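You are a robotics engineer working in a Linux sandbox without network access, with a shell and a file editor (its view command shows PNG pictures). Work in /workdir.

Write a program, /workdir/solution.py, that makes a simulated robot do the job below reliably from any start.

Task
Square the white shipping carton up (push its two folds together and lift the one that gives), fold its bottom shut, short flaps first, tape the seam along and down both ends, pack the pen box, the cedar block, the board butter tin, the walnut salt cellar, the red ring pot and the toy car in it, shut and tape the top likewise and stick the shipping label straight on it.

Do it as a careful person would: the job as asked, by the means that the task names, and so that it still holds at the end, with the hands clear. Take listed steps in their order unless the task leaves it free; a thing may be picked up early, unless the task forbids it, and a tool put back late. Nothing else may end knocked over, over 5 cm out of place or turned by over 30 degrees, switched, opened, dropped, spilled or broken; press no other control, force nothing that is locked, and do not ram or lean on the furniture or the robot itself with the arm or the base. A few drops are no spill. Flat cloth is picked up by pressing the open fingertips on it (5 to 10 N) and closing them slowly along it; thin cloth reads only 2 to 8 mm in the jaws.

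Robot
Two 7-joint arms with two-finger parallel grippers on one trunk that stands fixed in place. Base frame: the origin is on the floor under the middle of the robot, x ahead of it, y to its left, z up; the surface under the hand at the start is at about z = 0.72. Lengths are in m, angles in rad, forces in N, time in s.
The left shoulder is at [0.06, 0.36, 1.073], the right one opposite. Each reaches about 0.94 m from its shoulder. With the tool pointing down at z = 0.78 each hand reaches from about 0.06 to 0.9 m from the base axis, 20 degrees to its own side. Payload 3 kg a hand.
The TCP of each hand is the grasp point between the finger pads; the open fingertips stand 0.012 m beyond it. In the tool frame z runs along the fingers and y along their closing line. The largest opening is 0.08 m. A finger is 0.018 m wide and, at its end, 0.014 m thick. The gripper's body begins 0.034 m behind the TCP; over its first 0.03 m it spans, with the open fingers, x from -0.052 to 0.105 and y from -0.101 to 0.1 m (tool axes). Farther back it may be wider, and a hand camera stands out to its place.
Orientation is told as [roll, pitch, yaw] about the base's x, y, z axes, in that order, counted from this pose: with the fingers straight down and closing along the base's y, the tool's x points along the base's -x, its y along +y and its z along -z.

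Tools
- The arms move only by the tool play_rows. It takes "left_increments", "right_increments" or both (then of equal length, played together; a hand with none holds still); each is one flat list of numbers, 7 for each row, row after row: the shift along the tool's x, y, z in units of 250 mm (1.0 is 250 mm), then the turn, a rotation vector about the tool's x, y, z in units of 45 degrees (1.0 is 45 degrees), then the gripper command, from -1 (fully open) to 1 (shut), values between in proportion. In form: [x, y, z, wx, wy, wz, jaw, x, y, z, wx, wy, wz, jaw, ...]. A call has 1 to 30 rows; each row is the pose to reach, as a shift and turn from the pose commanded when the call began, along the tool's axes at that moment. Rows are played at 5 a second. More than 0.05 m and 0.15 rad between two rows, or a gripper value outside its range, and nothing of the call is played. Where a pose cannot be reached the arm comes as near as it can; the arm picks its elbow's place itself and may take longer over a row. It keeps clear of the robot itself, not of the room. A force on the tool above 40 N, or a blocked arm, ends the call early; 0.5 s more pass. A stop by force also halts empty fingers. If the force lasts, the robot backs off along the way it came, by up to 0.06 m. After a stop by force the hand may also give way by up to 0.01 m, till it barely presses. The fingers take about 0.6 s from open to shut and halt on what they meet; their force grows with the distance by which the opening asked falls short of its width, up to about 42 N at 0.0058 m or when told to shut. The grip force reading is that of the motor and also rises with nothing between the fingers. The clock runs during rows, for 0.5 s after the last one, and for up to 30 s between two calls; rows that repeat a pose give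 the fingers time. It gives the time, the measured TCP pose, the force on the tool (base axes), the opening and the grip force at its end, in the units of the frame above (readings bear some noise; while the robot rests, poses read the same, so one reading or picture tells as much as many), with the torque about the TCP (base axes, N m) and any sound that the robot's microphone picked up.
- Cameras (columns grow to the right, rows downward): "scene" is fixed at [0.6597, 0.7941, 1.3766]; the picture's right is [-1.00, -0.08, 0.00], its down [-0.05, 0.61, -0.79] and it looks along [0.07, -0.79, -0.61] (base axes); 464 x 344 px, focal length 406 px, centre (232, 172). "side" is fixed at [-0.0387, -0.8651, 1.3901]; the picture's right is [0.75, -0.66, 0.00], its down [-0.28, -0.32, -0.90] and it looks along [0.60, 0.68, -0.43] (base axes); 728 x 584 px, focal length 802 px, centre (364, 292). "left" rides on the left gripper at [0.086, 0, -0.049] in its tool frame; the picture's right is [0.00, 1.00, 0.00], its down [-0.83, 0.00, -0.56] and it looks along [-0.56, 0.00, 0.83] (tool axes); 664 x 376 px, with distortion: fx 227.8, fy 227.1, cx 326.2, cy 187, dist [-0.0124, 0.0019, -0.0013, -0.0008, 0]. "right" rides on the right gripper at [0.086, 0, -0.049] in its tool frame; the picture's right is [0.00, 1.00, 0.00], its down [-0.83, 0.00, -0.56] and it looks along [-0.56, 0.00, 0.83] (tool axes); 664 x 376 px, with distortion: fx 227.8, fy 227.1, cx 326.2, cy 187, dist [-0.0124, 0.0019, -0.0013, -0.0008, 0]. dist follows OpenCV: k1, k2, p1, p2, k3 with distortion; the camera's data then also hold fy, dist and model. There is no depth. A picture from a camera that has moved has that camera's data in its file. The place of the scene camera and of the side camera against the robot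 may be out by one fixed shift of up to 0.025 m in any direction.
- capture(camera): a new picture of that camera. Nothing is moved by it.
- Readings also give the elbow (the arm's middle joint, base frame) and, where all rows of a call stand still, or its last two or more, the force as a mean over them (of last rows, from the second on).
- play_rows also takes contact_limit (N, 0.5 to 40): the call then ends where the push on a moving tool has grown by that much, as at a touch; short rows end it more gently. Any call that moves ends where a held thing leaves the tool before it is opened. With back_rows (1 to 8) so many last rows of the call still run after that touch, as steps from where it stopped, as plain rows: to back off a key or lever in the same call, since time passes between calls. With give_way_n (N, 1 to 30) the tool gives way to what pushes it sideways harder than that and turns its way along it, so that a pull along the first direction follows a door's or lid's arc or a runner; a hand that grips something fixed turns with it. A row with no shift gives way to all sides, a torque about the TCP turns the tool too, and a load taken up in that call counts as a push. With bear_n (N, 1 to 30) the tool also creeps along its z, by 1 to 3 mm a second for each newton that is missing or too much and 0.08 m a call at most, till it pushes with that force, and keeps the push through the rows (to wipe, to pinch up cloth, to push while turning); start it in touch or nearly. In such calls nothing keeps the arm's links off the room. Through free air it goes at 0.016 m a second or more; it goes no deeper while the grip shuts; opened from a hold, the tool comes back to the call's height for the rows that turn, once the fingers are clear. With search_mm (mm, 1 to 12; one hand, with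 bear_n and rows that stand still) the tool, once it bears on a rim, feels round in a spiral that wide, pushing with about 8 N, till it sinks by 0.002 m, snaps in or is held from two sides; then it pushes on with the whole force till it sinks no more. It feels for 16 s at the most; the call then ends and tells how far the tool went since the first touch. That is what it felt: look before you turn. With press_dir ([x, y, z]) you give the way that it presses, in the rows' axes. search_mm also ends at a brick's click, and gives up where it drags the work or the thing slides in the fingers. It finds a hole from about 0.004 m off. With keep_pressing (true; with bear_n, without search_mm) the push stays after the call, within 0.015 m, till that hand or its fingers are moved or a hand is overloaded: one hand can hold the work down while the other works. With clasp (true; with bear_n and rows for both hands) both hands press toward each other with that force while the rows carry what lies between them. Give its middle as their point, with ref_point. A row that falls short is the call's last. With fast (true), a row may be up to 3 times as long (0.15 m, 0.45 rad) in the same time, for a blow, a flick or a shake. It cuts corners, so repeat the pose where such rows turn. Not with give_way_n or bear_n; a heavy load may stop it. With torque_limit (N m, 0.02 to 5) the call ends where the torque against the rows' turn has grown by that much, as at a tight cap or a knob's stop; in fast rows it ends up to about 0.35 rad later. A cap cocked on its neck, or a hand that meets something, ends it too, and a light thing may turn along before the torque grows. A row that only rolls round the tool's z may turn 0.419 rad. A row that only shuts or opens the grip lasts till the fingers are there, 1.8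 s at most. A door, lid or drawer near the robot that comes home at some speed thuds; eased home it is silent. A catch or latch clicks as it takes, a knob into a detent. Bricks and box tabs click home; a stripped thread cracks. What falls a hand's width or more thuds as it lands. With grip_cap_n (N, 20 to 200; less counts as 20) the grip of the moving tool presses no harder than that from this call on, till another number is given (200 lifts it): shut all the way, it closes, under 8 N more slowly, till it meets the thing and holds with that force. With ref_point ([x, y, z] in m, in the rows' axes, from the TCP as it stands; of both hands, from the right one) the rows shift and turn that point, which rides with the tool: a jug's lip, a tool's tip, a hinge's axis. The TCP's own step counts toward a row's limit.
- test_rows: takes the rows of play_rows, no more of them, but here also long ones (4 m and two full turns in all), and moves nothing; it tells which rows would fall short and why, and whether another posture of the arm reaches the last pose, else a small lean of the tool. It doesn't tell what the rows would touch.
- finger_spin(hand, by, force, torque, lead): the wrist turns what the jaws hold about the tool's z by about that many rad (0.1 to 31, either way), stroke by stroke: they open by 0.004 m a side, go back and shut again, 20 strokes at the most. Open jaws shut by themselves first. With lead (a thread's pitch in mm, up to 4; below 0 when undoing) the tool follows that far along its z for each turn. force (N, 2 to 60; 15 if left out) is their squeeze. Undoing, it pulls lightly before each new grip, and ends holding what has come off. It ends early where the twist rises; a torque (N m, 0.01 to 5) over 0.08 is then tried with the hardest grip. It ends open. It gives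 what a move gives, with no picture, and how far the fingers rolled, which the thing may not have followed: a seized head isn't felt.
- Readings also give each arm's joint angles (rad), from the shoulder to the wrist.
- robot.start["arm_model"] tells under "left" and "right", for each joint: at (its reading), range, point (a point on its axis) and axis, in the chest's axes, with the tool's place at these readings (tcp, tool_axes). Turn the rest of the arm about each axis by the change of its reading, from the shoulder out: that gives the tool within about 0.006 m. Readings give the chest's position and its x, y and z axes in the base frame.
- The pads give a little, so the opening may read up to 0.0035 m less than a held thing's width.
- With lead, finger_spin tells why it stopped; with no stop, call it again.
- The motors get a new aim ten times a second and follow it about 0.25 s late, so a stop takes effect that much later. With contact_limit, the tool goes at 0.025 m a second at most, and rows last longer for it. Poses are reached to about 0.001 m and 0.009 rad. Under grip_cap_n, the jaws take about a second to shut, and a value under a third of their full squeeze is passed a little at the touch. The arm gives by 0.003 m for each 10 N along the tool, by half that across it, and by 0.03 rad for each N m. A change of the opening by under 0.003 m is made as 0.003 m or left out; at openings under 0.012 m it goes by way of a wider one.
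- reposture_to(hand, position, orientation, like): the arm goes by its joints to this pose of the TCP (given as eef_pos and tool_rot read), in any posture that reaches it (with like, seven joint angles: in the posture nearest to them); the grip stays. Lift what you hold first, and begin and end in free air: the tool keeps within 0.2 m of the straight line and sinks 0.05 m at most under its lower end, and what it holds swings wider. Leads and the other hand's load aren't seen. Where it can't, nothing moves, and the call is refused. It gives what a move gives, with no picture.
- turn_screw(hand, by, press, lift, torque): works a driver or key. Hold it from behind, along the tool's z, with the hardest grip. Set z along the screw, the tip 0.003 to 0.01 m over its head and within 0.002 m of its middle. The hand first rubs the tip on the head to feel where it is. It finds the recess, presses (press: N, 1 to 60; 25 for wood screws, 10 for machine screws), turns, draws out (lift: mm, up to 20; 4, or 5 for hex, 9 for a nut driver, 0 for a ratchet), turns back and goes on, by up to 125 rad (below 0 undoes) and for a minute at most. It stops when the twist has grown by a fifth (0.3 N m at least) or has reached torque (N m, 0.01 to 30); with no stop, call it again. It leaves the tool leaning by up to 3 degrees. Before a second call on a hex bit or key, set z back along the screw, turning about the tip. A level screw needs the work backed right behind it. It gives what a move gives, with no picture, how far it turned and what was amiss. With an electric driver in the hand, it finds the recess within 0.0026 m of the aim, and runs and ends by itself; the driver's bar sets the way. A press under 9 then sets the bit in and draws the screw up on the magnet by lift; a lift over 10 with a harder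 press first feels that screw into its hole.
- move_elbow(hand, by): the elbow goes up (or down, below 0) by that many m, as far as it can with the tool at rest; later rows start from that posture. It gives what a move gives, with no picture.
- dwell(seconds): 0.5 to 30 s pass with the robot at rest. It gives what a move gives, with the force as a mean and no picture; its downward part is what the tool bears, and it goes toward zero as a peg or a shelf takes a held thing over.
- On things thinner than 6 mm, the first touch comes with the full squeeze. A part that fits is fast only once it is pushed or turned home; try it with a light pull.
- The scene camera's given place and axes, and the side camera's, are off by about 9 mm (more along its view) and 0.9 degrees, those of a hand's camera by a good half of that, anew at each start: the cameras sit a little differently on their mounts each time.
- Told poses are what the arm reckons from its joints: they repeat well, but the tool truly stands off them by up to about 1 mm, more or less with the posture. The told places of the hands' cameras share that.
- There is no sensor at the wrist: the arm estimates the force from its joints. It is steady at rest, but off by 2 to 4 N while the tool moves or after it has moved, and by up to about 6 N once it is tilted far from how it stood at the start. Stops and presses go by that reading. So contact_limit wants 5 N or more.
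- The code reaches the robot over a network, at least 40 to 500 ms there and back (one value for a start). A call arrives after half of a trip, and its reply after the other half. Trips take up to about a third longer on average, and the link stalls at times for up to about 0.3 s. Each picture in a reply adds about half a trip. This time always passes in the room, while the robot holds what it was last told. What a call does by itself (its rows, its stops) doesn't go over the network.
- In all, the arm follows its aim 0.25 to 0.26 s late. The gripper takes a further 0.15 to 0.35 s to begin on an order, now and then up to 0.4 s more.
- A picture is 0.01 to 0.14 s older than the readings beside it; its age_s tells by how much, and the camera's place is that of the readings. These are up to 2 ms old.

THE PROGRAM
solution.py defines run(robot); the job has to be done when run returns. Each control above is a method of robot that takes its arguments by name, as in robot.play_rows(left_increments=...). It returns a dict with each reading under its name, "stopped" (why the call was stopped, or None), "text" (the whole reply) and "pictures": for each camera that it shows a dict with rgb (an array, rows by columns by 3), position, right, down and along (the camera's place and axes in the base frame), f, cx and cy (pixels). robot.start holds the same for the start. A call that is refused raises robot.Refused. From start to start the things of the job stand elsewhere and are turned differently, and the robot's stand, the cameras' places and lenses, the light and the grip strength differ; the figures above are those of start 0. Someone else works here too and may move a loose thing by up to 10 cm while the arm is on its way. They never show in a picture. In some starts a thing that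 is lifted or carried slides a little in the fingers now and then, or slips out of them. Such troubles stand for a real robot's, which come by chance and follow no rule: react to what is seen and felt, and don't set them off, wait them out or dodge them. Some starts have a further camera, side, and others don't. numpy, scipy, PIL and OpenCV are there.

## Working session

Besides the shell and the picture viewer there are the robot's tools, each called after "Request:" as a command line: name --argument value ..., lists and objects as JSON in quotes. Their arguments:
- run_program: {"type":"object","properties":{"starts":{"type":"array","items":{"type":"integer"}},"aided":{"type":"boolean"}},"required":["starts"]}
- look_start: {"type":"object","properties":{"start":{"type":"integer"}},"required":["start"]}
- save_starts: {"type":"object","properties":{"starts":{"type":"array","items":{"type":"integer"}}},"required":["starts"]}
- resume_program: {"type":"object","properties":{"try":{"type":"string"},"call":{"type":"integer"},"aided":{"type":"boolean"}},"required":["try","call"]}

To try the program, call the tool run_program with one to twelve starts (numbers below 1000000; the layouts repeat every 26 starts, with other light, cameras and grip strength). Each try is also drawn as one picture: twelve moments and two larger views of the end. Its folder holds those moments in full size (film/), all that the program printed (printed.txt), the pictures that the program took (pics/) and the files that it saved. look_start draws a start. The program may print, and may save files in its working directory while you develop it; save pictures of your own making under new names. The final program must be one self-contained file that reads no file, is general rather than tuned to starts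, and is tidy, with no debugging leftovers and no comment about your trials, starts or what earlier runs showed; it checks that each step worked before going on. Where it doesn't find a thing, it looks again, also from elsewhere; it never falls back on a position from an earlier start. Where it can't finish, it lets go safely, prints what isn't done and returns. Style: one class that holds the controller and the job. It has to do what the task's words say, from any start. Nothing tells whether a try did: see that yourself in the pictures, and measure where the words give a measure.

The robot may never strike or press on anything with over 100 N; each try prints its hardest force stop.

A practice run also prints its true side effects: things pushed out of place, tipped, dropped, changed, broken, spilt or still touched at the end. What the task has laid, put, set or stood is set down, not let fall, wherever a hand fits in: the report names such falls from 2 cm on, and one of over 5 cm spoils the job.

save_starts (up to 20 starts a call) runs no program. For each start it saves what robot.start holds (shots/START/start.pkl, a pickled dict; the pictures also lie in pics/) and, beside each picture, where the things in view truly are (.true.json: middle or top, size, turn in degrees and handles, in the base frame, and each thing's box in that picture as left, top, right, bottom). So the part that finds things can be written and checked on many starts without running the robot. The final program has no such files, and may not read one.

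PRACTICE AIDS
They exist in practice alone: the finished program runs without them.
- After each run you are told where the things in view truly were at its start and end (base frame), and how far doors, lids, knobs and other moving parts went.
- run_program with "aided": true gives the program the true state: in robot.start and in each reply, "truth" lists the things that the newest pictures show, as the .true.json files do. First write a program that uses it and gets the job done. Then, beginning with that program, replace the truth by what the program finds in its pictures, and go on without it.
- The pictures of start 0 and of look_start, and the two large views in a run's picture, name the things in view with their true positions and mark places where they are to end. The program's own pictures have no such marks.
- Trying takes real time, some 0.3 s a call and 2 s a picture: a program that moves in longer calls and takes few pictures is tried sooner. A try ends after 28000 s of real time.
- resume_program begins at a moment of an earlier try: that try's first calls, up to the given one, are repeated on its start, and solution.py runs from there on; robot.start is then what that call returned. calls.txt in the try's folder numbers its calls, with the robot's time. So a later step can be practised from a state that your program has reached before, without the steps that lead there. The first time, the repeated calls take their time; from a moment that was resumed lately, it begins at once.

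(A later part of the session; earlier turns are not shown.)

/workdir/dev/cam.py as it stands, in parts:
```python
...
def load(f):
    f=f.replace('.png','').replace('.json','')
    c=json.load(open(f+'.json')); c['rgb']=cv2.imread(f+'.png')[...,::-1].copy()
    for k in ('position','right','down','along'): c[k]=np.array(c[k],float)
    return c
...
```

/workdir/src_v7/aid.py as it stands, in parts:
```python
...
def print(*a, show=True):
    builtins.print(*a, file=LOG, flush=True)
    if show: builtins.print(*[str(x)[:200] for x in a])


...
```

```bash
cd /workdir && sed -n 110,189p src/p0_head.py; cat src/p4_job.py; cat src/p7_job.py; cat src/aid.py | head -130; cat build.py
```

```text
def unit(v):
    v = np.asarray(v, float)
    return v / np.linalg.norm(v)


def sin(deg):
    return np.sin(np.radians(deg))


def cos(deg):
    return np.cos(np.radians(deg))


def turn(axis, deg):
    return Rotation.from_rotvec(unit(axis) * math.radians(deg)).as_matrix()


def frame(p=(0, 0, 0), R=np.eye(3)):
    T = np.eye(4)
    T[:3, :3], T[:3, 3] = R, p
    return T


def on_table(x, y, yaw):
    return frame([x, y, TABLE], turn(Z, yaw))


def heading(T):
    return math.degrees(math.atan2(T[1, 0], T[0, 0]))


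def wrap(deg, period=360):
    return (deg + period / 2) % period - period / 2


def shifted(T, d):
    return frame(T[:3, 3] + d, T[:3, :3])


def raised(T, h):
    return shifted(T, h * Z)


def apply(T, points):
    return np.asarray(points, float) @ T[:3, :3].T + T[:3, 3]


def aim(z, x):
    """The tool axes with the fingers along z and the camera toward x."""
    z = unit(z)
    y = unit(np.cross(z, x))
    return np.column_stack([np.cross(y, z), y, z])


def blend(A, B, t):
    w = Rotation.from_matrix(A[:3, :3].T @ B[:3, :3]).as_rotvec()
    return frame(A[:3, 3] + t * (B[:3, 3] - A[:3, 3]), A[:3, :3] @ Rotation.from_rotvec(w * t).as_matrix())


def from_shoulder(T):
    return math.dist(T[:2, 3], SHOULDER[:2])


def outward(T):
    return unit((T[:3, 3] - SHOULDER) * [1, 1, 0])


def apart(A, B):
    """Distance and angle between two poses."""
    angle = Rotation.from_matrix(A[:3, :3].T @ B[:3, :3]).magnitude()
    return np.linalg.norm(A[:3, 3] - B[:3, 3]), math.degrees(angle)


HAND_CAMERA = frame([0.086, 0, -0.049], np.column_stack([Y, -unit([0.83, 0, 0.56]), unit([-0.56, 0, 0.83])]))
# Tipped over, the tape gun rests on the end of its handle and on its roller, its hub or its roll.
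GUN_SAG = {90: frame([0.003, 0, -0.004], turn(Y, -7)), 180: frame(-0.003 * Z, turn(Y, -4)),
           270: frame([-0.003, 0, 0.029], turn(Y, -16))}
PARKED = {"left": frame([0.52, 0.28, 1.06], DOWN), "right": frame([0.52, -0.40, 1.06], DOWN)}


    # ------------------------------------------------------------------ flaps

    def on_deck(self, p, R=np.eye(3)):
        """A pose given in the box's axes, from the middle of its upper opening."""
        return self.box @ frame(np.asarray(p) + self.deck * Z, R)

    def midway(self):
        """Where the middle between the long flaps' edges lies across the box."""
        return np.clip(FLAP * (sin(self.flaps[0, -1]) - sin(self.flaps[0, 1])) / 2, -0.003, 0.003)

    def at_short_flap(self, end, angle, press=0.004):
        """The shut fingertips ride on a short flap without sliding: on its edge, and past level on their corner."""
        inward = -end * X
        along, outward = inward * sin(angle) + Z * cos(angle), Z * sin(angle) - inward * cos(angle)
        if angle <= 90:
            tip = FLAP * along - 0.007 * inward - np.interp(angle, [40, 70], [press, 0]) * along
        else:
            tip = (FLAP - 0.019) * along + 0.014 * inward
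        hinge = [end * HALF_LENGTH, 0.026 + self.midway(), SHORT_HINGE - LONG_HINGE]
        return self.on_deck(hinge + tip + 0.002 * outward * sin(angle) + FINGERTIP * Z, aim(-Z, -Y))

    def fold_short_flap(self, end):
        """Fold a short flap well into the box, so that it springs back only part of the way."""
        start = self.flaps[end, 0]
        first = self.at_short_flap(end, start)
        over = TABLE + self.deck + FLAP + 0.045
        self.park("left")
        self.travel(right=[(raised(first, over - first[2, 3]), 0), raised(first, 0.012)])
        self.grip("right", 0)
        self.move(right=first, pace=0.005)
        self.move(right=[self.at_short_flap(end, angle) for angle in np.linspace(start, 125, 26)], contact_limit=16)
        self.flaps[end, 0] = 65
        self.move(right=[self.at_short_flap(end, angle, 0) for angle in np.linspace(125, 65, 7)], pace=0.03)

    def at_long_flap(self, side, angle, press=0.004):
        """The fingertips on the edge of a long flap, leaning in from its side."""
        inward = -side * Y
        along, outward = inward * sin(angle) + Z * cos(angle), Z * sin(angle) - inward * cos(angle)
        R = turn(X, -side * 30) @ aim(-Z, side * Y)
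        tip = side * HALF_WIDTH * Y + (FLAP - np.interp(angle, [45, 80], [press, 0])) * along + 0.002 * outward
        if angle >= 60:
            tip -= 0.008 * (along + R[:, 0])
        return self.on_deck(tip - FINGERTIP * R[:, 2], R)

    def long_arc(self, side, start, end, press=0.004):
        angles = np.linspace(start, end, int(abs(end - start) / 5) + 2)
        return [self.at_long_flap(side, angle, press) for angle in angles]

    def fold_right_flap(self):
        """The left hand keeps the short flaps down until the right long flap covers them."""
        holder = self.on_deck([0, 0.044, 0.009], aim(-Z, Y))
        first, across = self.at_long_flap(-1, self.flaps[0, -1]), self.box[:3, 1]
        self.travel([(raised(holder, 0.12), 0.08), raised(holder, 0.05)],
                    [(raised(first, 0.06), 0.06), raised(first, 0.015)])
        self.move(left=holder, contact_limit=14)
        self.move(right=first, pace=0.005)
        self.move(right=self.long_arc(-1, self.flaps[0, -1], 40), pace=0.02)
        self.move(left=[shifted(holder, 0.11 * Z + 0.01 * across), shifted(holder, 0.13 * Z + 0.1 * across)], pace=0.02)
        self.move(right=self.long_arc(-1, 40, 92), pace=0.02)
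        self.flaps.update({(0, -1): 42, (1, 0): 87, (-1, 0): 87})
        self.move(right=self.long_arc(-1, 90, 40, 0)[::2]
                  + [raised(self.at_long_flap(-1, 40), 0.03), shifted(first, 0.05 * Z - 0.1 * across)], pace=0.02)

    def fold_left_flap(self):
        first = self.at_long_flap(1, self.flaps[0, 1])
        self.travel(left=[(raised(first, 0.06), 0.06), raised(first, 0.01)], right=PARKED["right"])
        self.move(left=first, pace=0.005)
        self.move(left=self.long_arc(1, self.flaps[0, 1], 92), pace=0.02)
        self.flaps[0, 1] = 42
        self.move(left=self.long_arc(1, 90, 40, 0)[::2] + [raised(self.at_long_flap(1, 40), 0.05)], pace=0.02)

    # ------------------------------------------------------------------ the label

    @staticmethod
    def at_label(edge, back, up, pitch):
        """The right hand behind a label's edge, with one finger above the other."""
        return edge @ frame([-back, 0, up], aim([cos(pitch), 0, -sin(pitch)], -Y))

    def take_label(self):
        """Pinch the label's overhanging edge and draw it off its feeder."""
        self.travel(left=PARKED["left"])
        area = on_table(0.93, -0.3, -90)
        lookouts = [(self.viewpoint(area[:3, 3] + 0.07 * Z, azimuth, 50, 0.3), area) for azimuth in (180, -140)]
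        feeder, = self.sight("right", ["shipping label"], lookouts).values()
        feeder = self.home_in("right", "shipping label", feeder,
                              lambda T: self.viewpoint(T[:3, 3] + 0.075 * Z, heading(T) - 90, 50, 0.21))
        edge = feeder @ frame([0, -0.05, 0.08], turn(Z, 90))
        self.reposture("right", self.at_label(edge, 0.08, 0.14, 30), "label")
        self.travel(right=(self.at_label(edge, 0.035, 0, 30), 0.034))
        self.grip("right", 0.034)
        self.move(right=self.at_label(edge, 0, 0, 30), contact_limit=8)
        self.move(right=(self.at_label(edge, -0.001, 0.006, 30), 0.012))
        self.move(right=[(self.at_label(edge, -0.002, 0.009, 30), 0)] * 3, grip_cap_n=20)
        self.grip("right", 0)
        self.move(right=self.at_label(edge, 0.012, 0.022, 30), pace=0.005)
        self.move(right=[self.at_label(edge, 0.054, 0.053, 30), self.at_label(edge, 0.12, 0.16, 40)], pace=0.012)

    def at_wiper(self, along, across, height, swing=-10, lean=26):
        """The shut left fingertips, leaning so that they slide on the box's top."""
        R = turn(Z, swing) @ turn(X, -lean) @ aim(-Z, Y)
        return self.on_deck([along, LABEL_LINE + across, height + 0.0045] - FINGERTIP * R[:, 2], R)

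    def lay_label(self):
        """Lay the label along the left flap; the left hand pins it while the right slips out."""
        edge, pin = self.on_deck([-0.045, LABEL_LINE, 0.002]), partial(self.at_wiper, swing=-32, lean=33)
        self.travel([(pin(0.06, 0.14, 0.15), 0), pin(0.06, 0.1, 0.06)], self.at_label(edge, 0, 0.14, 40), pace=0.025)
        self.move(right=[self.at_label(edge, -0.008, 0.075, 40), self.at_label(edge, 0, 0.037, 46)], pace=0.005)
        self.move(left=[pin(0.045, 0.02, 0.025), pin(0.042, 0, 0.01)], pace=0.015)
        self.move(left=pin(0.042, 0, -0.002), pace=0.003)
        self.grip("right", 0.016)
        self.move(right=self.at_label(edge, 0.035, 0.04, 48), pace=0.003)
        self.travel(right=self.at_label(edge, 0.1, 0.16, 45))
        self.reset("right")

    def wipe_label(self):
        """The right hand holds the box while the left wipes the label down in three lines."""
        hold = self.on_deck([0, -0.068, 0.0105], turn(X, 40) @ aim(-Z, -Y))
        self.travel(right=[(shifted(hold, 0.08 * Z - 0.08 * self.box[:3, 1]), 0.06), raised(hold, 0.02)])
        self.move(right=hold, pace=0.005)
        for along, across in ((0.042, 0), (0.052, -0.026), (0.052, 0.026)):
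            self.move(left=[(raised(self.aimed["left"], 0.014), 0), self.at_wiper(along, across, 0.01)], pace=0.02)
            self.move(left=self.at_wiper(along, across, -0.002), pace=0.004)
            self.move(left=self.at_wiper(-0.052, across, -0.002), pace=0.008)
        self.wiped = True
        self.move(raised(self.aimed["left"], 0.04), raised(hold, 0.04))
        self.reset(*HANDS)

    def label(self):
        self.take_label()
        self.lay_label()
        self.wipe_label()

    def label_outline(self, p, eye):
        T, t = raised(on_table(*p), self.deck + 0.002), np.linspace(-0.9, 0.9, 14)[:, None]
        inward = np.repeat([X, -X, Y, -Y], len(t), 0)
        along = np.cross(Z, inward)
        points = (np.tile(t, (4, 1)) * along - inward) * [0.057, 0.038, 0]
        return apply(T, points), along @ T[:3, :3].T, inward @ T[:3, :3].T, np.ones(len(points), bool)

    def is_labelled(self):
        """Whether the pictures show the label straight on the box's top, where it covers the tape's edge."""
        p = np.r_[self.on_deck([-0.007, LABEL_LINE, 0])[:2, 3], heading(self.box)]
        p = self.search(self.views, self.label_outline, p, 0.03, 10, 0.003)
        p, share = self.refine(self.views, self.label_outline, p, np.array([0.01, 0.01, 3]))
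        return share > 0.6 and abs(p[2] - heading(self.box)) < 6

    # ------------------------------------------------------------------ the job

    def steps(self):
        """The job in its order."""
        def folding(words, action, flap, angle):
            return Step(words, action, lambda: self.flaps[flap] > angle)

        def placing(words, place):
            return Step(words, partial(self.place_box, place), partial(self.stands_at, place))

        def packing(name):
            return Step(f"pack the {name}", partial(self.pack, name), lambda: name in self.packed)

        def shutting(face):
            return [folding(f"fold the {face}'s first short flap", partial(self.fold_short_flap, 1), (1, 0), 57),
                    folding(f"fold the {face}'s other short flap", partial(self.fold_short_flap, -1), (-1, 0), 57),
                    placing(f"set the box right for taping the {face}", WORKPLACE),
                    folding(f"fold the {face}'s first long flap", self.fold_right_flap, (0, -1), 30),
                    folding(f"fold the {face}'s other long flap", self.fold_left_flap, (0, 1), 30),
                    Step(f"tape the {face}", self.tape, self.is_taped),
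                    Step(f"put the tape gun back after the {face}", self.restore_gun, lambda: self.gun_rest is None,
                         needed=False)]

        return [Step("push the carton's folds together", self.push_folds, lambda: self.shear > 7),
                Step("square the carton up", self.break_creases, lambda: self.shear > 60),
                Step("stand it on end", self.stand_up, lambda: self.box is not None),
                *shutting("bottom"),
                Step("turn the box over", self.turn_over, lambda: self.deck == UPRIGHT),
                *map(packing, GOODS),
                Step("put the order board back", self.restore_board, lambda: self.board_rest is None, needed=False),
                *shutting("top"),
                placing("set the box right for the label", LABEL_PLACE),
                Step("stick the label on", self.label, self.is_labelled),
                Step("wipe the label down", self.wipe_label, lambda: self.wiped)]

    def achieve(self, step):
        """Look, act and look again until a step is seen to be done. Returns whether it is."""
        for self.tries in range(TRIES + 1):
            try:
                if self.troubled:
                    self.let_go()
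                self.views, self.troubled = self.views or self.find_carton(), False
                if step.done():
                    return True
                if self.tries < TRIES:
                    self.views = None
                    step.action()
            except (Trouble, ValueError, cv2.error) as trouble:
                print(f"While trying to {step.words}: {trouble}")
                self.views, self.troubled = None, True
        return False

    def run(self):
        undone = []
        for step in self.steps():
            if any(earlier.needed for earlier in undone) or not self.achieve(step):
                undone.append(step)
        try:
            self.let_go() if undone else self.park(*HANDS)
        except Trouble as trouble:
            print(f"The hands could not be brought clear: {trouble}")
        print("Not done: " + "; ".join(step.words for step in undone) + "." if undone else "The job is done.")


import pickle, base64, time, builtins, traceback
LOG = open("log.txt", "w")


def print(*a, show=True):
    builtins.print(*a, file=LOG, flush=True)
    if show: builtins.print(*[str(x)[:200] for x in a])


def log(*a):
    print(*a, show=False)


class Dev(CartonPacker):
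    calls = 0
    step = ""

    def call(self, control, **a):
        self.calls += 1
        r = super().call(control, **a)
        self._heard = " ".join(l[7:] for l in r["text"].splitlines() if l.startswith("heard"))
        if any(w in self._heard for w in ("thud", "crack", "bang")): print("HEARD", self.calls, self.step, self._heard)
        return r

    def where(self):
        return [f"{f.name}:{f.lineno}" for f in traceback.extract_stack() if f.name in CartonPacker.__dict__ and f.name not in ("attempt", "move", "travel", "play", "where", "run", "achieve", "grip", "roll", "move_clasped")]

    def play(self, rows, **o):
        self._heard = ""
        stop = super().play(rows, **o)
        s = f"[{self.calls} {self.readings['time_s']:.0f}s] {(self.where() or ['?'])[-1]}"
        B = self.box if self.box is not None else on_table(0, 0, 0)
        for h in rows:
            P, e = self.pose(h), self.give(h) @ B[:3, :3] * 1000
            s += f" | {h[0]} {np.round(P[:3,3],3).tolist()} e{e.round(1).tolist()} F{np.round(self.force(h) @ B[:3, :3]).astype(int).tolist()} g{self.gap(h):.4f}"
            if h == "right" and self.unload == self.return_gun:
                r = (np.linalg.inv(self.on_deck([0, 0, 0])) @ self.aimed[h] @ self.roller)[:3, 3]
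                s += f" G{self.readings['right_grip_force']:.0f} roller{r[::2].round(4).tolist()} give{(self.give(h, self.roller[:3, 3]) @ B[:3, :3] * 1000).round(1).tolist()}"
        log(s.replace(", ", ","), self._heard)
        if stop:
            log("   STOP", self.calls, stop[:150], {h: self.readings[h + "_joint angles"] for h in rows} if "short" in stop else "")
        if HOOK: exec(HOOK, {**globals(), "self": self, "where": self.where(), "rows": rows})
        return stop

    def things(self):
        return {t["name"].replace("white shipping carton", "C"): t for t in self.readings.get("truth", [])}

    def true_box(self, T):
        t = T["C"]; yaw = heading(self.box) + wrap(t["yaw"] - heading(self.box), 180)
        c = np.array(t["centre"]); v = turn(Z, yaw) @ Y
        if "C back wall" in T: m = (c + T["C back wall"]["centre"]) / 2
        else: m = c + v * 0.087 * np.sign(v @ (self.box[:3, 3] - c))
        box = on_table(m[0], m[1], yaw); flaps = {k: 0.0 for k in FLAPS}
        for n, f in T.items():
            if "flap" in n and f["pivot"][2] > TABLE + self.deck - 0.02:
                p = apply(np.linalg.inv(box), f["pivot"])
                flaps[(int(np.sign(p[0])), 0) if abs(p[0]) > abs(p[1]) else (0, int(np.sign(p[1])))] = f["now"]
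        return box, flaps

    def capture(self, hand):
        reply = self.call("capture", camera=hand)
        r = self.make_view(hand, reply["pictures"][hand])
        pickle.dump(dict(view=SimpleNamespace(**{**r.__dict__, "tones": None, "clear": None}), truth=reply.get("truth"), step=self.step, call=self.calls, where=self.where(),
                         state={k: getattr(self, k, None) for k in ("box", "deck", "flaps", "tube", "shear", "strips")},
                         tool={h: self.pose(h) for h in HANDS}), open(f"view_{self.calls:03d}_{hand}.pkl", "wb"))
        self._seen = {**getattr(self, "_seen", {}), **self.things()}
        return r

    def look(self, *hands):
        self._seen = {}
        return super().look(*hands)

    def spot(self, view, name, *a):
        found = score, T, tip = super().spot(view, name, *a)
        t = self._seen.get("red tape gun" if name == "tape gun" else name)
        log("   spot", name, round(float(score), 2), T[:3, 3].round(4), round(heading(T), 1), f'tip{tip}', t and (t["centre"], t["yaw"], t.get("tilt")))
        return found

    def refine(self, views, outline, p, slack, reaches=(4, 3, 2, 2)):
        q, share = super().refine(views, outline, p, slack, reaches)
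        if len(reaches) == 4 and self.tube is not None: log("   fit", q[:2].round(4), q[2:].round(1).tolist(), round(float(share), 2))
        return q, share

    def coverage(self, view, colour, points):
        c = super().coverage(view, colour, points)
        if colour == "tape": log("   tape", view.hand, c.round(1).tolist() if False else " ".join(f"{x:.1f}" for x in c))
        return c

    def see_box(self, views):
        super().see_box(views)
        if "C" in self._seen:
            box, flaps = self.true_box(self._seen)
            goods = [f"{n.split()[-1]} {apply(np.linalg.inv(box), t['centre']).round(3).tolist()} y{t.get('yaw')} t{t.get('tilt')}" for n, t in self._seen.items() if n in self.packed]
            log("   true", box[:2, 3].round(4), round(heading(box)), [flaps[f] for f in FLAPS], "; ".join(goods).replace(", ", ","))

    def save(self, name):
        state = {k: v for k, v in self.__dict__.items() if k not in ("robot", "readings", "views", "unload") and not k.startswith("_")}
        pickle.dump({**state, "calls": self.calls}, open(f"state_{name}.pkl", "wb"))

    def steps(self):
        steps = super().steps()
        self._names = [s[0] for s in steps]
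        return steps[FIRST or 0:None if LAST is None else LAST + 1]

    def achieve(self, step):
        what = step.words
        k = self._names.index(what); self.step = what
        self.save(k)
        log(f"== {k} {what} call={self.calls} t={self.readings['time_s']:.0f} real={time.time()-T0:.0f}")
        ok = super().achieve(step)
        if self.tries > 1: print(f"-- {k} {what}: {self.tries} tries, call {self.calls}")
        self.save(k + 1)
        return ok


def run(robot):
    global T0
    T0 = time.time()
    job = Dev(robot)
    if STATE:
        job.__dict__.update(pickle.loads(base64.b64decode(STATE)))
    exec(CODE, {**globals(), 'job': job, 'self': job})
    if not ONLY: job.run()
    print(f"== end call={job.calls} t={job.readings['time_s']:.0f} real={time.time()-T0:.0f}")
#!/usr/bin/env python3
"""build.py [--final] [-r RUN[:START] FIRST] [-l LAST] [-c CODE | -x FILE] [-k HOOKFILE]   (steps by number)"""
import sys, glob, base64, pickle
a = sys.argv[1:]
src = "".join(open(f).read() for f in sorted(glob.glob("/workdir/src/p[0-8]*.py")))
if "--final" in a:
    src += open("/workdir/src/p9_run.py").read()
else:
    state = first = last = None
    if "-r" in a:
        run, first = a[a.index("-r") + 1:a.index("-r") + 3]; first = int(first)
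        d = glob.glob(f"/workdir/runs/{int(run.split(':')[0]):03d}_start" + (run.split(':')[1] if ':' in run else '*'))[0]
        raw = open(f"{d}/state_{a[a.index('-s') + 1] if '-s' in a else first}.pkl", "rb").read(); state = base64.b64encode(raw).decode()
        print("resume", d.split("/")[-1], "call", pickle.loads(raw)["calls"])
    if "-l" in a: last = int(a[a.index("-l") + 1])
    hook = open(a[a.index("-k") + 1]).read() if "-k" in a else ""
    src += open("/workdir/src/aid.py").read() + f"\nSTATE, FIRST, LAST, HOOK = {state!r}, {first!r}, {last!r}, {hook!r}\n"
    code = a[a.index('-c') + 1] if '-c' in a else open(a[a.index('-x') + 1]).read() if '-x' in a else ''
    src += f"CODE, ONLY = {code!r}, {'-x' in a}\n"
compile(src, "solution.py", "exec")
open("/workdir/solution.py", "w").write(src)
```

```bash
cd /workdir && ls runs/091_start1047 | head; cat dev/offline.py; sed -n 305,370p runs/091_start1047/calls.txt | tr '\n' ';'; echo; grep -n "def drag_box" -A28 src/p3_job.py; grep -n "def place_box" -A20 src/p3_job.py; ls runs/091_start1047/pics/*.png | tail -50 | xargs -n1 basename | tr '\n' ' '
```

```text
calls.txt
film
film.png
pics
printed.txt
solution.py
from vis import *
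import json, os
from PIL import Image
def pic(f):
    p = json.load(open(f[:-4] + ".json")); p["rgb"] = np.array(Image.open(f).convert("RGB")); return p
def offline(d):
    class R: start = {h + k: v for h in HANDS for k, v in (("_tool_rot", [0, 0, 0]), ("_eef_pos", [0, 0, 0]))}
    job = CartonPacker(R); job.correction = {h: np.eye(4) for h in HANDS}
    fs = [f for f in sorted(glob.glob(d + "/pics/*.png")) if not os.path.basename(f).startswith("000")]
    view = lambda f: job.make_view("left" if "left" in f else "right", pic(f))
    job.fit_mounts([view(f) for f in fs[:8]])
    return job, (lambda n: view(glob.glob(f"{d}/pics/{n:03d}_*.png")[0]))
305 615.2 s play_rows;306 617.5 s play_rows;307 618.9 s play_rows;308 621.6 s play_rows;309 622.7 s play_rows;310 626.9 s play_rows;311 627.8 s play_rows;312 628.0 s capture;313 628.2 s capture;314 631.8 s play_rows;315 634.4 s play_rows;316 635.2 s play_rows;317 635.4 s capture;318 639.6 s play_rows;319 640.5 s play_rows;320 640.7 s capture;321 641.8 s play_rows;322 643.3 s play_rows;323 645.3 s play_rows;324 647.2 s play_rows;325 648.3 s play_rows;326 649.6 s play_rows;327 650.7 s play_rows;328 652.4 s play_rows;329 653.4 s play_rows;330 654.5 s play_rows;331 655.4 s play_rows;332 658.1 s play_rows;333 659.8 s play_rows;334 662.7 s reposture_to;335 663.6 s play_rows;336 664.6 s reposture_to;337 665.5 s play_rows;338 667.9 s play_rows;339 668.8 s play_rows;340 668.9 s capture;341 669.2 s capture;342 672.7 s play_rows;343 675.3 s play_rows;344 676.2 s play_rows;345 676.3 s capture;346 679.1 s play_rows;347 680.7 s play_rows;348 680.9 s capture;349 683.9 s play_rows;350 686.9 s play_rows;351 691.3 s play_rows;352 694.0 s play_rows;353 695.0 s play_rows;354 697.5 s play_rows;355 698.9 s play_rows;356 701.3 s play_rows;357 702.8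 s play_rows;358 703.6 s play_rows;359 703.8 s capture;360 706.5 s play_rows;361 708.1 s play_rows;362 708.3 s capture;363 710.9 s play_rows;364 711.7 s play_rows;365 711.9 s capture;366 714.6 s play_rows;367 715.5 s play_rows;368 715.6 s capture;369 718.8 s play_rows;370 720.6 s play_rows;
106:    def drag_box(self, goal):
107-        """Pinch the open box's right flap and lead the box over the table."""
108-        pinch = frame([0, 0.068 * sin(self.flaps[0, -1]) - HALF_WIDTH, self.deck + 0.068], aim(-Z, -X))
109-        self.travel(right=[self.lifted("right"), (raised(self.box @ pinch, 0.075), 0.04)])
110-        self.move(right=self.box @ pinch, contact_limit=10)
111-        self.grip("right", 0, grip_cap_n=20)
112-        self.move(right=[blend(self.box, goal, t) @ pinch for t in np.linspace(0, 1, 9)], pace=0.015, twist=4.5)
113-        self.box = goal
114-        self.grip("right", 0.04)
115-
116-    def slide_box(self, goal):
117-        """Clasp the side walls and slide the box over the table."""
118-        def held(box, half, lift=0.0):
119-            return self.clasp(raised(box, min(self.deck - 0.022, 0.14) + lift), half, 0, 13)
120-
121-        for hand in HANDS:
122-            self.reposture(hand, held(self.box, 0.16, 0.2)[hand], "clasp")
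123-        self.travel(**{hand: (T, 0.07) for hand, T in held(self.box, 0.115).items()})
124-        self.close_clasp(held(self.box, 0.084))
125-        self.move_clasped([held(blend(self.box, goal, t), 0.084) for t in np.linspace(0, 1, 5)], pace=0.01, twist=3)
126-        self.box = goal
127-        self.move(**held(goal, 0.115), pace=0.01)
128-        self.travel(**held(goal, 0.16, 0.2))
129-        self.reset(*HANDS)
130-
131-    def turn_over(self):
132-        """Clasp the side walls and turn the box onto its taped bottom."""
133-        def held(box, height, roll, half=0.084):
134-            return self.clasp(raised(box, height), half, roll, 13 * cos(roll))
102:    def place_box(self, place):
103-        self.park(*HANDS)
104-        (self.drag_box if abs(self.flaps[0, -1]) < 15 else self.slide_box)(on_table(*place))
105-
106-    def drag_box(self, goal):
107-        """Pinch the open box's right flap and lead the box over the table."""
108-        pinch = frame([0, 0.068 * sin(self.flaps[0, -1]) - HALF_WIDTH, self.deck + 0.068], aim(-Z, -X))
109-        self.travel(right=[self.lifted("right"), (raised(self.box @ pinch, 0.075), 0.04)])
110-        self.move(right=self.box @ pinch, contact_limit=10)
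111-        self.grip("right", 0, grip_cap_n=20)
112-        self.move(right=[blend(self.box, goal, t) @ pinch for t in np.linspace(0, 1, 9)], pace=0.015, twist=4.5)
113-        self.box = goal
114-        self.grip("right", 0.04)
115-
116-    def slide_box(self, goal):
117-        """Clasp the side walls and slide the box over the table."""
118-        def held(box, half, lift=0.0):
119-            return self.clasp(raised(box, min(self.deck - 0.022, 0.14) + lift), half, 0, 13)
120-
121-        for hand in HANDS:
122-            self.reposture(hand, held(self.box, 0.16, 0.2)[hand], "clasp")
150_right.png 157_right.png 160_right.png 164_right.png 225_left.png 226_right.png 230_right.png 252_left.png 253_right.png 257_left.png 260_left.png 263_left.png 289_left.png 290_right.png 295_left.png 298_left.png 324_left.png 325_right.png 329_left.png 332_left.png 357_left.png 358_right.png 363_left.png 366_left.png 387_left.png 388_right.png 392_left.png 395_left.png 407_left.png 410_left.png 413_left.png 416_left.png 426_left.png 427_right.png 439_left.png 440_right.png 444_left.png 447_left.png 450_left.png 453_left.png 456_left.png 460_left.png 471_left.png 474_left.png 477_left.png 480_left.png 491_left.png 492_right.png 503_left.png 504_right.png 
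```

```bash
cd /workdir && grep -n "def sight" -B2 -A60 src/p2z_fit.py; grep -n "def spot" -A45 src/p2z_fit.py; grep -n "def find_carton" -A25 src/p2z_fit.py; ls exp | tail -30
```

```text
349-        return max(sightings, key=lambda sighting: sighting.score)
350-
351:    def sight(self, hand, names, lookouts):
352-        """The poses of things, of which the first has to be found. Looks from one lookout after the other till all
353-        are plainly seen; each lookout is a tool pose with the middle of what it covers."""
354-        best = dict.fromkeys(names, Sighting(0.4, None, 0))
355-        for lookout, area in lookouts:
356-            wanted = [name for name in names if best[name].score < 0.55]
357-            if wanted:
358-                self.travel(**{hand: [self.lifted(hand, 0.97), (lookout, 0.08)]})
359-                view = self.look(hand)[0]
360-                best.update({name: max(best[name], self.spot(view, name, area, 0.24), key=lambda found: found.score)
361-                             for name in wanted})
362-        if best[names[0]].pose is None:
363-            raise Trouble(f"the {names[0]} cannot be found")
364-        self.tips.update({name: found.tip for name, found in best.items()})
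365-        return {name: found.pose for name, found in best.items() if found.pose is not None}
366-
367-    def home_in(self, hand, name, T, hover):
368-        """Look at a thing from its hover pose till two looks agree."""
369-        for _ in range(3):
370-            self.travel(**{hand: [raised(hover(T), max(0.0, self.aimed[hand][2, 3] - hover(T)[2, 3])), hover(T)]})
371-            before = T
372-            score, T, self.tips[name] = self.spot(self.look(hand)[0], name, before, 0.06)
373-            if score < 0.35:
374-                break
375-            if np.linalg.norm(T[:2, 3] - before[:2, 3]) < 0.012:
376-                return T
377-        raise Trouble(f"the {name} is not where it was seen")
378-
337:    def spot(self, view, name, near, reach):
338-        """The best sighting of a thing within reach of a pose. After a mishap it may have tipped over."""
339-        sightings, mishap = [], self.tries if name in GOODS else self.gun_rest is not None
340-        turns = range(-80, 90, 10) if name == "shipping label" else range(0, 360, 10)  # a feeder faces the robot
341-        start = frame([*near[:2, 3], TABLE + BOARD_TOP * (name in GOODS)], near[:3, :3])
342-        for tip in [0] + (TIPS.get(name, []) if mishap else []):
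343-            match = partial(self.match, view, name, tip)
344-            T = match(start, reach, turns, 0.003).pose
345-            if name in GOODS and any(2 * np.abs(apply(np.linalg.inv(self.board), T[:3, 3])[:2]) > BOARD_SIZE):
346-                T = raised(T, -BOARD_TOP)
347-            T = match(T, 0.02, np.arange(-8, 9, 4), 0.0015).pose
348-            sightings.append(match(T, 0.004, np.arange(-3, 3.1, 0.75), 0.0007))
349-        return max(sightings, key=lambda sighting: sighting.score)
350-
351-    def sight(self, hand, names, lookouts):
352-        """The poses of things, of which the first has to be found. Looks from one lookout after the other till all
353-        are plainly seen; each lookout is a tool pose with the middle of what it covers."""
354-        best = dict.fromkeys(names, Sighting(0.4, None, 0))
355-        for lookout, area in lookouts:
356-            wanted = [name for name in names if best[name].score < 0.55]
357-            if wanted:
358-                self.travel(**{hand: [self.lifted(hand, 0.97), (lookout, 0.08)]})
359-                view = self.look(hand)[0]
360-                best.update({name: max(best[name], self.spot(view, name, area, 0.24), key=lambda found: found.score)
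361-                             for name in wanted})
362-        if best[names[0]].pose is None:
363-            raise Trouble(f"the {names[0]} cannot be found")
364-        self.tips.update({name: found.tip for name, found in best.items()})
365-        return {name: found.pose for name, found in best.items() if found.pose is not None}
366-
367-    def home_in(self, hand, name, T, hover):
368-        """Look at a thing from its hover pose till two looks agree."""
369-        for _ in range(3):
370-            self.travel(**{hand: [raised(hover(T), max(0.0, self.aimed[hand][2, 3] - hover(T)[2, 3])), hover(T)]})
371-            before = T
372-            score, T, self.tips[name] = self.spot(self.look(hand)[0], name, before, 0.06)
373-            if score < 0.35:
374-                break
375-            if np.linalg.norm(T[:2, 3] - before[:2, 3]) < 0.012:
376-                return T
377-        raise Trouble(f"the {name} is not where it was seen")
378-
194:    def find_carton(self):
195-        """Look at the carton with both hands' cameras, if need be from other places. Returns the views."""
196-        if self.tube is None:
197-            return self.calibrate()
198-        if self.box is None:
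199-            see, target = self.see_tube, apply(self.tube, [0, -0.085 * cos(self.shear), 0.14 * sin(self.shear)])
200-        else:
201-            see, target = self.see_box, apply(self.box, (self.deck - 0.01) * Z)
202-        for azimuth, slant, distance in CARTON_VIEWS:
203-            self.rise(*HANDS)
204-            self.travel(**{hand: (self.viewpoint(target, side * azimuth, slant, distance), 0.08)
205-                           for hand, side in SIDE.items()})
206-            views = self.look(*HANDS)
207-            with suppress(Trouble):
208-                see(views)
209-                return views
210-        raise Trouble("the carton cannot be found")
211-
212-    def calibrate(self):
213-        """Look at the flat carton from several sides and fit its place and the cameras' mounts to all views."""
214-        self.correction, views = {hand: np.eye(4) for hand in HANDS}, []
215-        self.rise(*HANDS, height=1.0)
216-        for x, y, azimuth, slant, distance in CALIBRATION_VIEWS:
217-            self.travel(**{hand: self.viewpoint([x, side * y - 0.11, TABLE], side * azimuth, slant,
218-                                                distance + 0.015 * self.tries) for hand, side in SIDE.items()})
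219-            views += self.look(*HANDS)
drop.py
edge180.py
edge270.py
edges.py
flip.py
push.py
push2.py
t1.py
t2.py
t3.py
t4.py
t5.py
```

```bash
cd /workdir && cat exp/edges.py | head -40; cat exp/drop.py; ls dev; ls -t runs | head -20; ls runs/090*/ | head -30
```

```text
step = job.steps()[0]
rest = job.gun_rest
print("90", job.achieve(step))
for tip, at in ((180, on_table(.73, -.43, 15)), (270, on_table(.72, -.52, -12)), (180, on_table(.76, -.5, -20))):
    if job.gun_rest is not None: break
    job.park("left")
    gun = job.find_gun()
    job.tips["tape gun"] = 180
    job.gun_rest = rest
    job.take_gun(gun)
    if tip == 270:
        job.tips["tape gun"] = 90
        widths = [0.034, 0.022, 0.034]
        job.handle_width = lambda: widths.pop(0)
    usual = job.at_gun
    job.at_gun = lambda g, f=0.008: usual(g, -0.016 if f == -0.003 else f)
    job.turn_gun_over()
    del job.at_gun
    job.__dict__.pop("handle_width", None)
    job.put_down("right", job.at_gun(at @ GUN_SAG[tip] @ frame([-0.02, 0, 0.0], turn(Y, 4))), 0.1)
    job.reset(*HANDS)
    job.views = None
    log("== made", tip)
    print(tip, job.achieve(step))
rng = np.random.default_rng(int(abs(job.readings["left_eef_pos"][0]) * 1e6 + job.readings["right_eef_pos"][2] * 1e4))
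job.find_carton(); job.save(0); job.park(*HANDS)
def truth(name, job=job):
    for pose in (frame([0.72, 0.22, 0.98], DOWN), frame([0.62, 0.3, 1.05], DOWN)):
        job.travel(left=[job.lifted("left", 0.97), (pose, 0.08)]); job.look("left")
        t = job._seen.get(name)
        if t: return t
def hovers(name, t):
    c = np.array(t["centre"])
    for yaw in rng.uniform(-50, 110, 2):
        P = frame([c[0], c[1], 0.82], turn(Z, yaw) @ DOWN)
        if from_shoulder(P) > 0.78: P = shifted(P, (0.78 - from_shoulder(P)) * outward(P))
        job.travel(left=[job.lifted("left", 0.85), (P, 0.08)]); job.look("left")
for rnd in range(3):
    for name in list(GOODS)[::-1]:
        job.step = f"drop {name}"
        try:
            t = truth(name)
            if not t or t["centre"][2] < 0.7: continue
            if rnd: hovers(name, t)
            c = np.array(t["centre"]); g = GOODS[name]
            T = frame([c[0], c[1], max(c[2] + 0.006, 0.752) - g.grasp], turn(Z, t["yaw"] if g.length != g.width else -90 + rng.uniform(-30, 30)))
            P = job.over_good(name, T, 0)
            if from_shoulder(P) > 0.845: continue
            job.travel(left=[raised(P, 0.1), (raised(P, 0.045), min(0.08, g.width + 0.02))])
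            job.attempt(left=P, contact_limit=8)
            if job.grip("left", 0, grip_cap_n=20) < 0.012: job.grip("left", 0.08); continue
            spot_ = np.array([rng.uniform(0.68, 0.78), rng.uniform(0.17, 0.33), 0.875])
            R = turn(Z, 30) @ DOWN @ turn(X, rng.uniform(55, 85))
            job.move(left=[job.lifted("left", 0.9), frame(spot_, R)])
            job.grip("left", 0.08); job.grip("left", 0.08)
        except Trouble as e:
            log("trouble", e)
        try: job.reset("left")
        except Trouble as e: log("trouble", e)
    truth("pen box"); print({n.split()[-1]: (t.get("tilt"), round(t["centre"][2], 2)) for n, t in job._seen.items() if n in GOODS})
for name in GOODS:
    job.step = f"drop {name}"
    try:
        t = truth(name)
        if t and t["centre"][2] > 0.7: hovers(name, t)
    except Trouble as e: log("trouble", e)
base.py
boxtest.py
cam.py
cellar.py
cellar2.py
cellar3.py
cellar4.py
cellar5.py
cellar6.py
e1.py
e10.py
e11.py
e12.py
e13.py
e14.py
e15.py
e16.py
e17.py
e18.py
e19.py
e2.py
e3.py
e4.py
e5.py
e6.py
e7.py
e8.py
e9.py
ed.py
edge.py
edge2.py
edge3.py
fake.py
falsepos.py
fitsolid.py
goodviews.pkl
ground.py
guneval.py
gunview.py
hand.py
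k20.py
k21.py
k22.py
k23.py
k24.py
kin.py
lay.py
lay2.py
off1.py
offline.py
over.py
push.py
shares.py
shots.py
shut.py
slips.py
spot.py
t1.py
tapecheck.py
tapeviews.py
tipeval.py
tipped.pkl
vis.py
wp.py
wp2.py
091_start1042
091_start1044
091_start1043
091_start1041
091_start1040
091_start1046
091_start1045
091_start1049
091_start1048
091_start1061
091_start1055
091_start1047
090_start1017
089_start1017
088_start1017
087_start1017
086_start1017
085_start1017
084_start1017
083_start1017
calls.txt
film
film.png
log.txt
pics
printed.txt
solution.py
state_24.pkl
state_25.pkl
view_608_left.pkl
view_609_right.pkl
view_613_right.pkl
view_616_right.pkl
view_656_left.pkl
view_657_right.pkl
view_661_right.pkl
view_664_right.pkl
view_702_left.pkl
view_703_right.pkl
view_707_right.pkl
view_710_right.pkl
view_748_left.pkl
view_749_right.pkl
view_753_right.pkl
view_756_right.pkl
view_793_left.pkl
view_794_right.pkl
view_798_right.pkl
view_801_right.pkl
view_842_left.pkl
```

```bash
cd /workdir && ls runs/083_start1017 | head; python3 - <<'E'
import pickle,glob
f=glob.glob('runs/08[34]_start1017/state_*.pkl'); print(f)
s=pickle.load(open(f[0],'rb'))
for k,v in s.items(): print(k, repr(v)[:150].replace('\n',' '))
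E
cat dev/vis.py | head -20; grep -n "def see_box" -A28 src/p2z_fit.py; sed -n 1,42p src/p2_vision.py
```

```text
calls.txt
film
film.png
pics
printed.txt
solution.py
state_24.pkl
['runs/083_start1017/state_24.pkl', 'runs/084_start1017/state_24.pkl', 'runs/084_start1017/state_25.pkl']
sounds ''
correction {'left': array([[ 9.99992233e-01, -1.44838014e-03,  3.66558728e-03,          1.91991800e-03],        [ 1.44779957e-03,  9.99998939e-01,  1.61033014e-0
white {'left': array([5.0193424 , 0.09722813, 0.14214209], dtype=float32), 'right': array([4.9605083 , 0.03269432, 0.11096645], dtype=float32)}
tube array([[ 0.98261067, -0.18567785,  0.        ,  0.68550029],        [ 0.18567785,  0.98261067,  0.        , -0.0651265 ],        [ 0.        ,  0.    
shear 74
box array([[ 0.98162718,  0.190809  ,  0.        ,  0.67      ],        [-0.190809  ,  0.98162718,  0.        , -0.078     ],        [ 0.        ,  0.    
deck 0.10375
flaps {(0, -1): 90, (1, 0): 90, (0, 1): 90, (-1, 0): 90}
strips 1
roller None
gun_rest array([[-0.95190212, -0.09584575,  0.29102568,  0.72796317],        [-0.09165775,  0.9953962 ,  0.02802259, -0.48373323],        [-0.2923717 ,  0.    
board array([[-0.1391731 ,  0.99026807,  0.        ,  0.787     ],        [-0.99026807, -0.1391731 ,  0.        ,  0.223     ],        [ 0.        ,  0.    
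board_rest None
tips {'pen box': 0, 'cedar block': 0, 'board butter tin': 0, 'walnut salt cellar': 0, 'red ring pot': 0, 'toy car': 0, 'order board': 0, 'tape gun': 0, 'sh
packed {'toy car', 'pen box', 'board butter tin', 'walnut salt cellar', 'red ring pot', 'cedar block'}
wiped False
tries 0
calls 604
import sys, glob, pickle, numpy as np, cv2, math, time
src = "".join(open(f).read() for f in sorted(glob.glob("/workdir/src/p[0-8]*.py")))
M = {}; exec(compile(src, "job", "exec"), M); globals().update({k: v for k, v in M.items() if not k.startswith("__")})
np.set_printoptions(suppress=True, precision=4, linewidth=170)
def rundir(r): return glob.glob(f"/workdir/runs/{r}*")[0] if isinstance(r, str) else glob.glob(f"/workdir/runs/{r:03d}_*")[0]
def loadrun(r):
    d = rundir(r); out = [pickle.load(open(f, "rb")) for f in sorted(glob.glob(d + "/**/view_*.pkl", recursive=True))]
    st = max(glob.glob(d + "/**/state_*.pkl", recursive=True), key=lambda f: pickle.load(open(f, "rb"))["calls"])
    job = CartonPacker.__new__(CartonPacker); job.__dict__.update(pickle.load(open(st, "rb")))
    for o in out:
        o["view"].pose = o["view"].told @ job.correction[o["view"].hand]
        r_, g_, b_ = np.log(o["view"].rgb.astype(np.float32) + 12).transpose(2, 0, 1); o["view"].tones = np.dstack([(r_ + g_ + b_) / 3, r_ - g_, g_ - b_])
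        o["view"].slopes = {}; o["view"].clear = job.clear_part(o["view"].K, o["view"].rgb.shape[:2])
        o["T"] = {t["name"].replace("white shipping carton", "C"): t for t in o["truth"] or []}
    return job, out
def pj(v, P):
    Q = (np.asarray(P, float) - v.pose[:3, 3]) @ v.pose[:3, :3]
    return (Q / Q[..., 2:]) @ v.K.T[:, :2]
def show(ims, w=2, f="/workdir/v/m.png"):
    H = max(i.shape[0] for i in ims); W = max(i.shape[1] for i in ims)
183:    def see_box(self, views):
184-        p = np.r_[self.box[:2, 3], heading(self.box), 90, [self.flaps[flap] for flap in FLAPS]]
185-        slack = np.array([0.01, 0.01, 3] + [5] * 5)
186-        if self.strips:
187-            p = self.fit_carton(views, self.taped_outline, p[:3], {}, slack[:3])
188-        else:
189-            angles = {3: np.arange(80, 101, 2), **{index: np.arange(-12, 100, 3) for index in (4, 6, 5, 7)}}
190-            p = self.fit_carton(views, self.standing_outline, p, angles, slack)
191-            self.flaps = dict(zip(FLAPS, p[4:]))
192-        self.box = on_table(*p[:3])
193-
194-    def find_carton(self):
195-        """Look at the carton with both hands' cameras, if need be from other places. Returns the views."""
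196-        if self.tube is None:
197-            return self.calibrate()
198-        if self.box is None:
199-            see, target = self.see_tube, apply(self.tube, [0, -0.085 * cos(self.shear), 0.14 * sin(self.shear)])
200-        else:
201-            see, target = self.see_box, apply(self.box, (self.deck - 0.01) * Z)
202-        for azimuth, slant, distance in CARTON_VIEWS:
203-            self.rise(*HANDS)
204-            self.travel(**{hand: (self.viewpoint(target, side * azimuth, slant, distance), 0.08)
205-                           for hand, side in SIDE.items()})
206-            views = self.look(*HANDS)
207-            with suppress(Trouble):
208-                see(views)
209-                return views
210-        raise Trouble("the carton cannot be found")
211-
    # ------------------------------------------------------------------ cameras

    def make_view(self, hand, picture):
        """An undistorted picture with its camera's pose, as told and as corrected."""
        K = np.array([[picture["f"], 0, picture["cx"]], [0, picture.get("fy", picture["f"]), picture["cy"]], [0, 0, 1]])
        rgb = np.ascontiguousarray(picture["rgb"], np.uint8)
        maps = cv2.initUndistortRectifyMap(K, np.array(picture.get("dist", [0] * 5), float), None, K,
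                                           rgb.shape[1::-1], cv2.CV_32FC1)
        axes = np.column_stack([picture["right"], picture["down"], picture["along"]])
        told = frame(picture["position"], Rotation.from_matrix(axes).as_matrix())
        rgb = cv2.remap(rgb, *maps, cv2.INTER_CUBIC, borderMode=cv2.BORDER_REPLICATE)
        r, g, b = np.log(rgb.astype(np.float32) + 12).transpose(2, 0, 1)
        return SimpleNamespace(rgb=rgb, tones=np.dstack([(r + g + b) / 3, r - g, g - b]), slopes={}, K=K, hand=hand,
                               told=told, pose=told @ self.correction[hand], clear=self.clear_part(K, rgb.shape[:2]))

    @staticmethod
    def clear_part(K, shape):
        """1 where neither the open fingers nor the border spoil a hand camera's picture."""
        clear = np.pad(np.ones((shape[0] - 8, shape[1] - 8), np.float32), 4)
        for side in (1, -1):
            corners = [[x, side * y, z] for z, wide, thick in ((0.016, 0.014, 0.059), (-0.03, 0.02, 0.072))
                       for x in (-wide, wide) for y in (0.035, thick)]
            local = apply(np.linalg.inv(HAND_CAMERA), corners)
            cv2.fillConvexPoly(clear, cv2.convexHull(((local / local[:, 2:]) @ K.T)[:, :2].astype(np.int32)), 0)
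        return clear

    def capture(self, hand):
        return self.make_view(hand, self.call("capture", camera=hand)["pictures"][hand])

    def look(self, *hands):
        """Let the hands come to rest and take a picture with each."""
        self.play({hand: [(self.aimed[hand], self.opening[hand])] for hand in hands})
        return [self.capture(hand) for hand in hands]

    @staticmethod
    def viewpoint(target, azimuth, slant, distance):
        """The tool pose whose camera looks at the target from that azimuth and slant from the vertical."""
        out = turn(Z, azimuth) @ X
        along, right = -(out * sin(slant) + Z * cos(slant)), np.cross(out, Z)
        camera = frame(np.asarray(target) - distance * along, np.column_stack([right, np.cross(along, right), along]))
        return camera @ np.linalg.inv(HAND_CAMERA)
```

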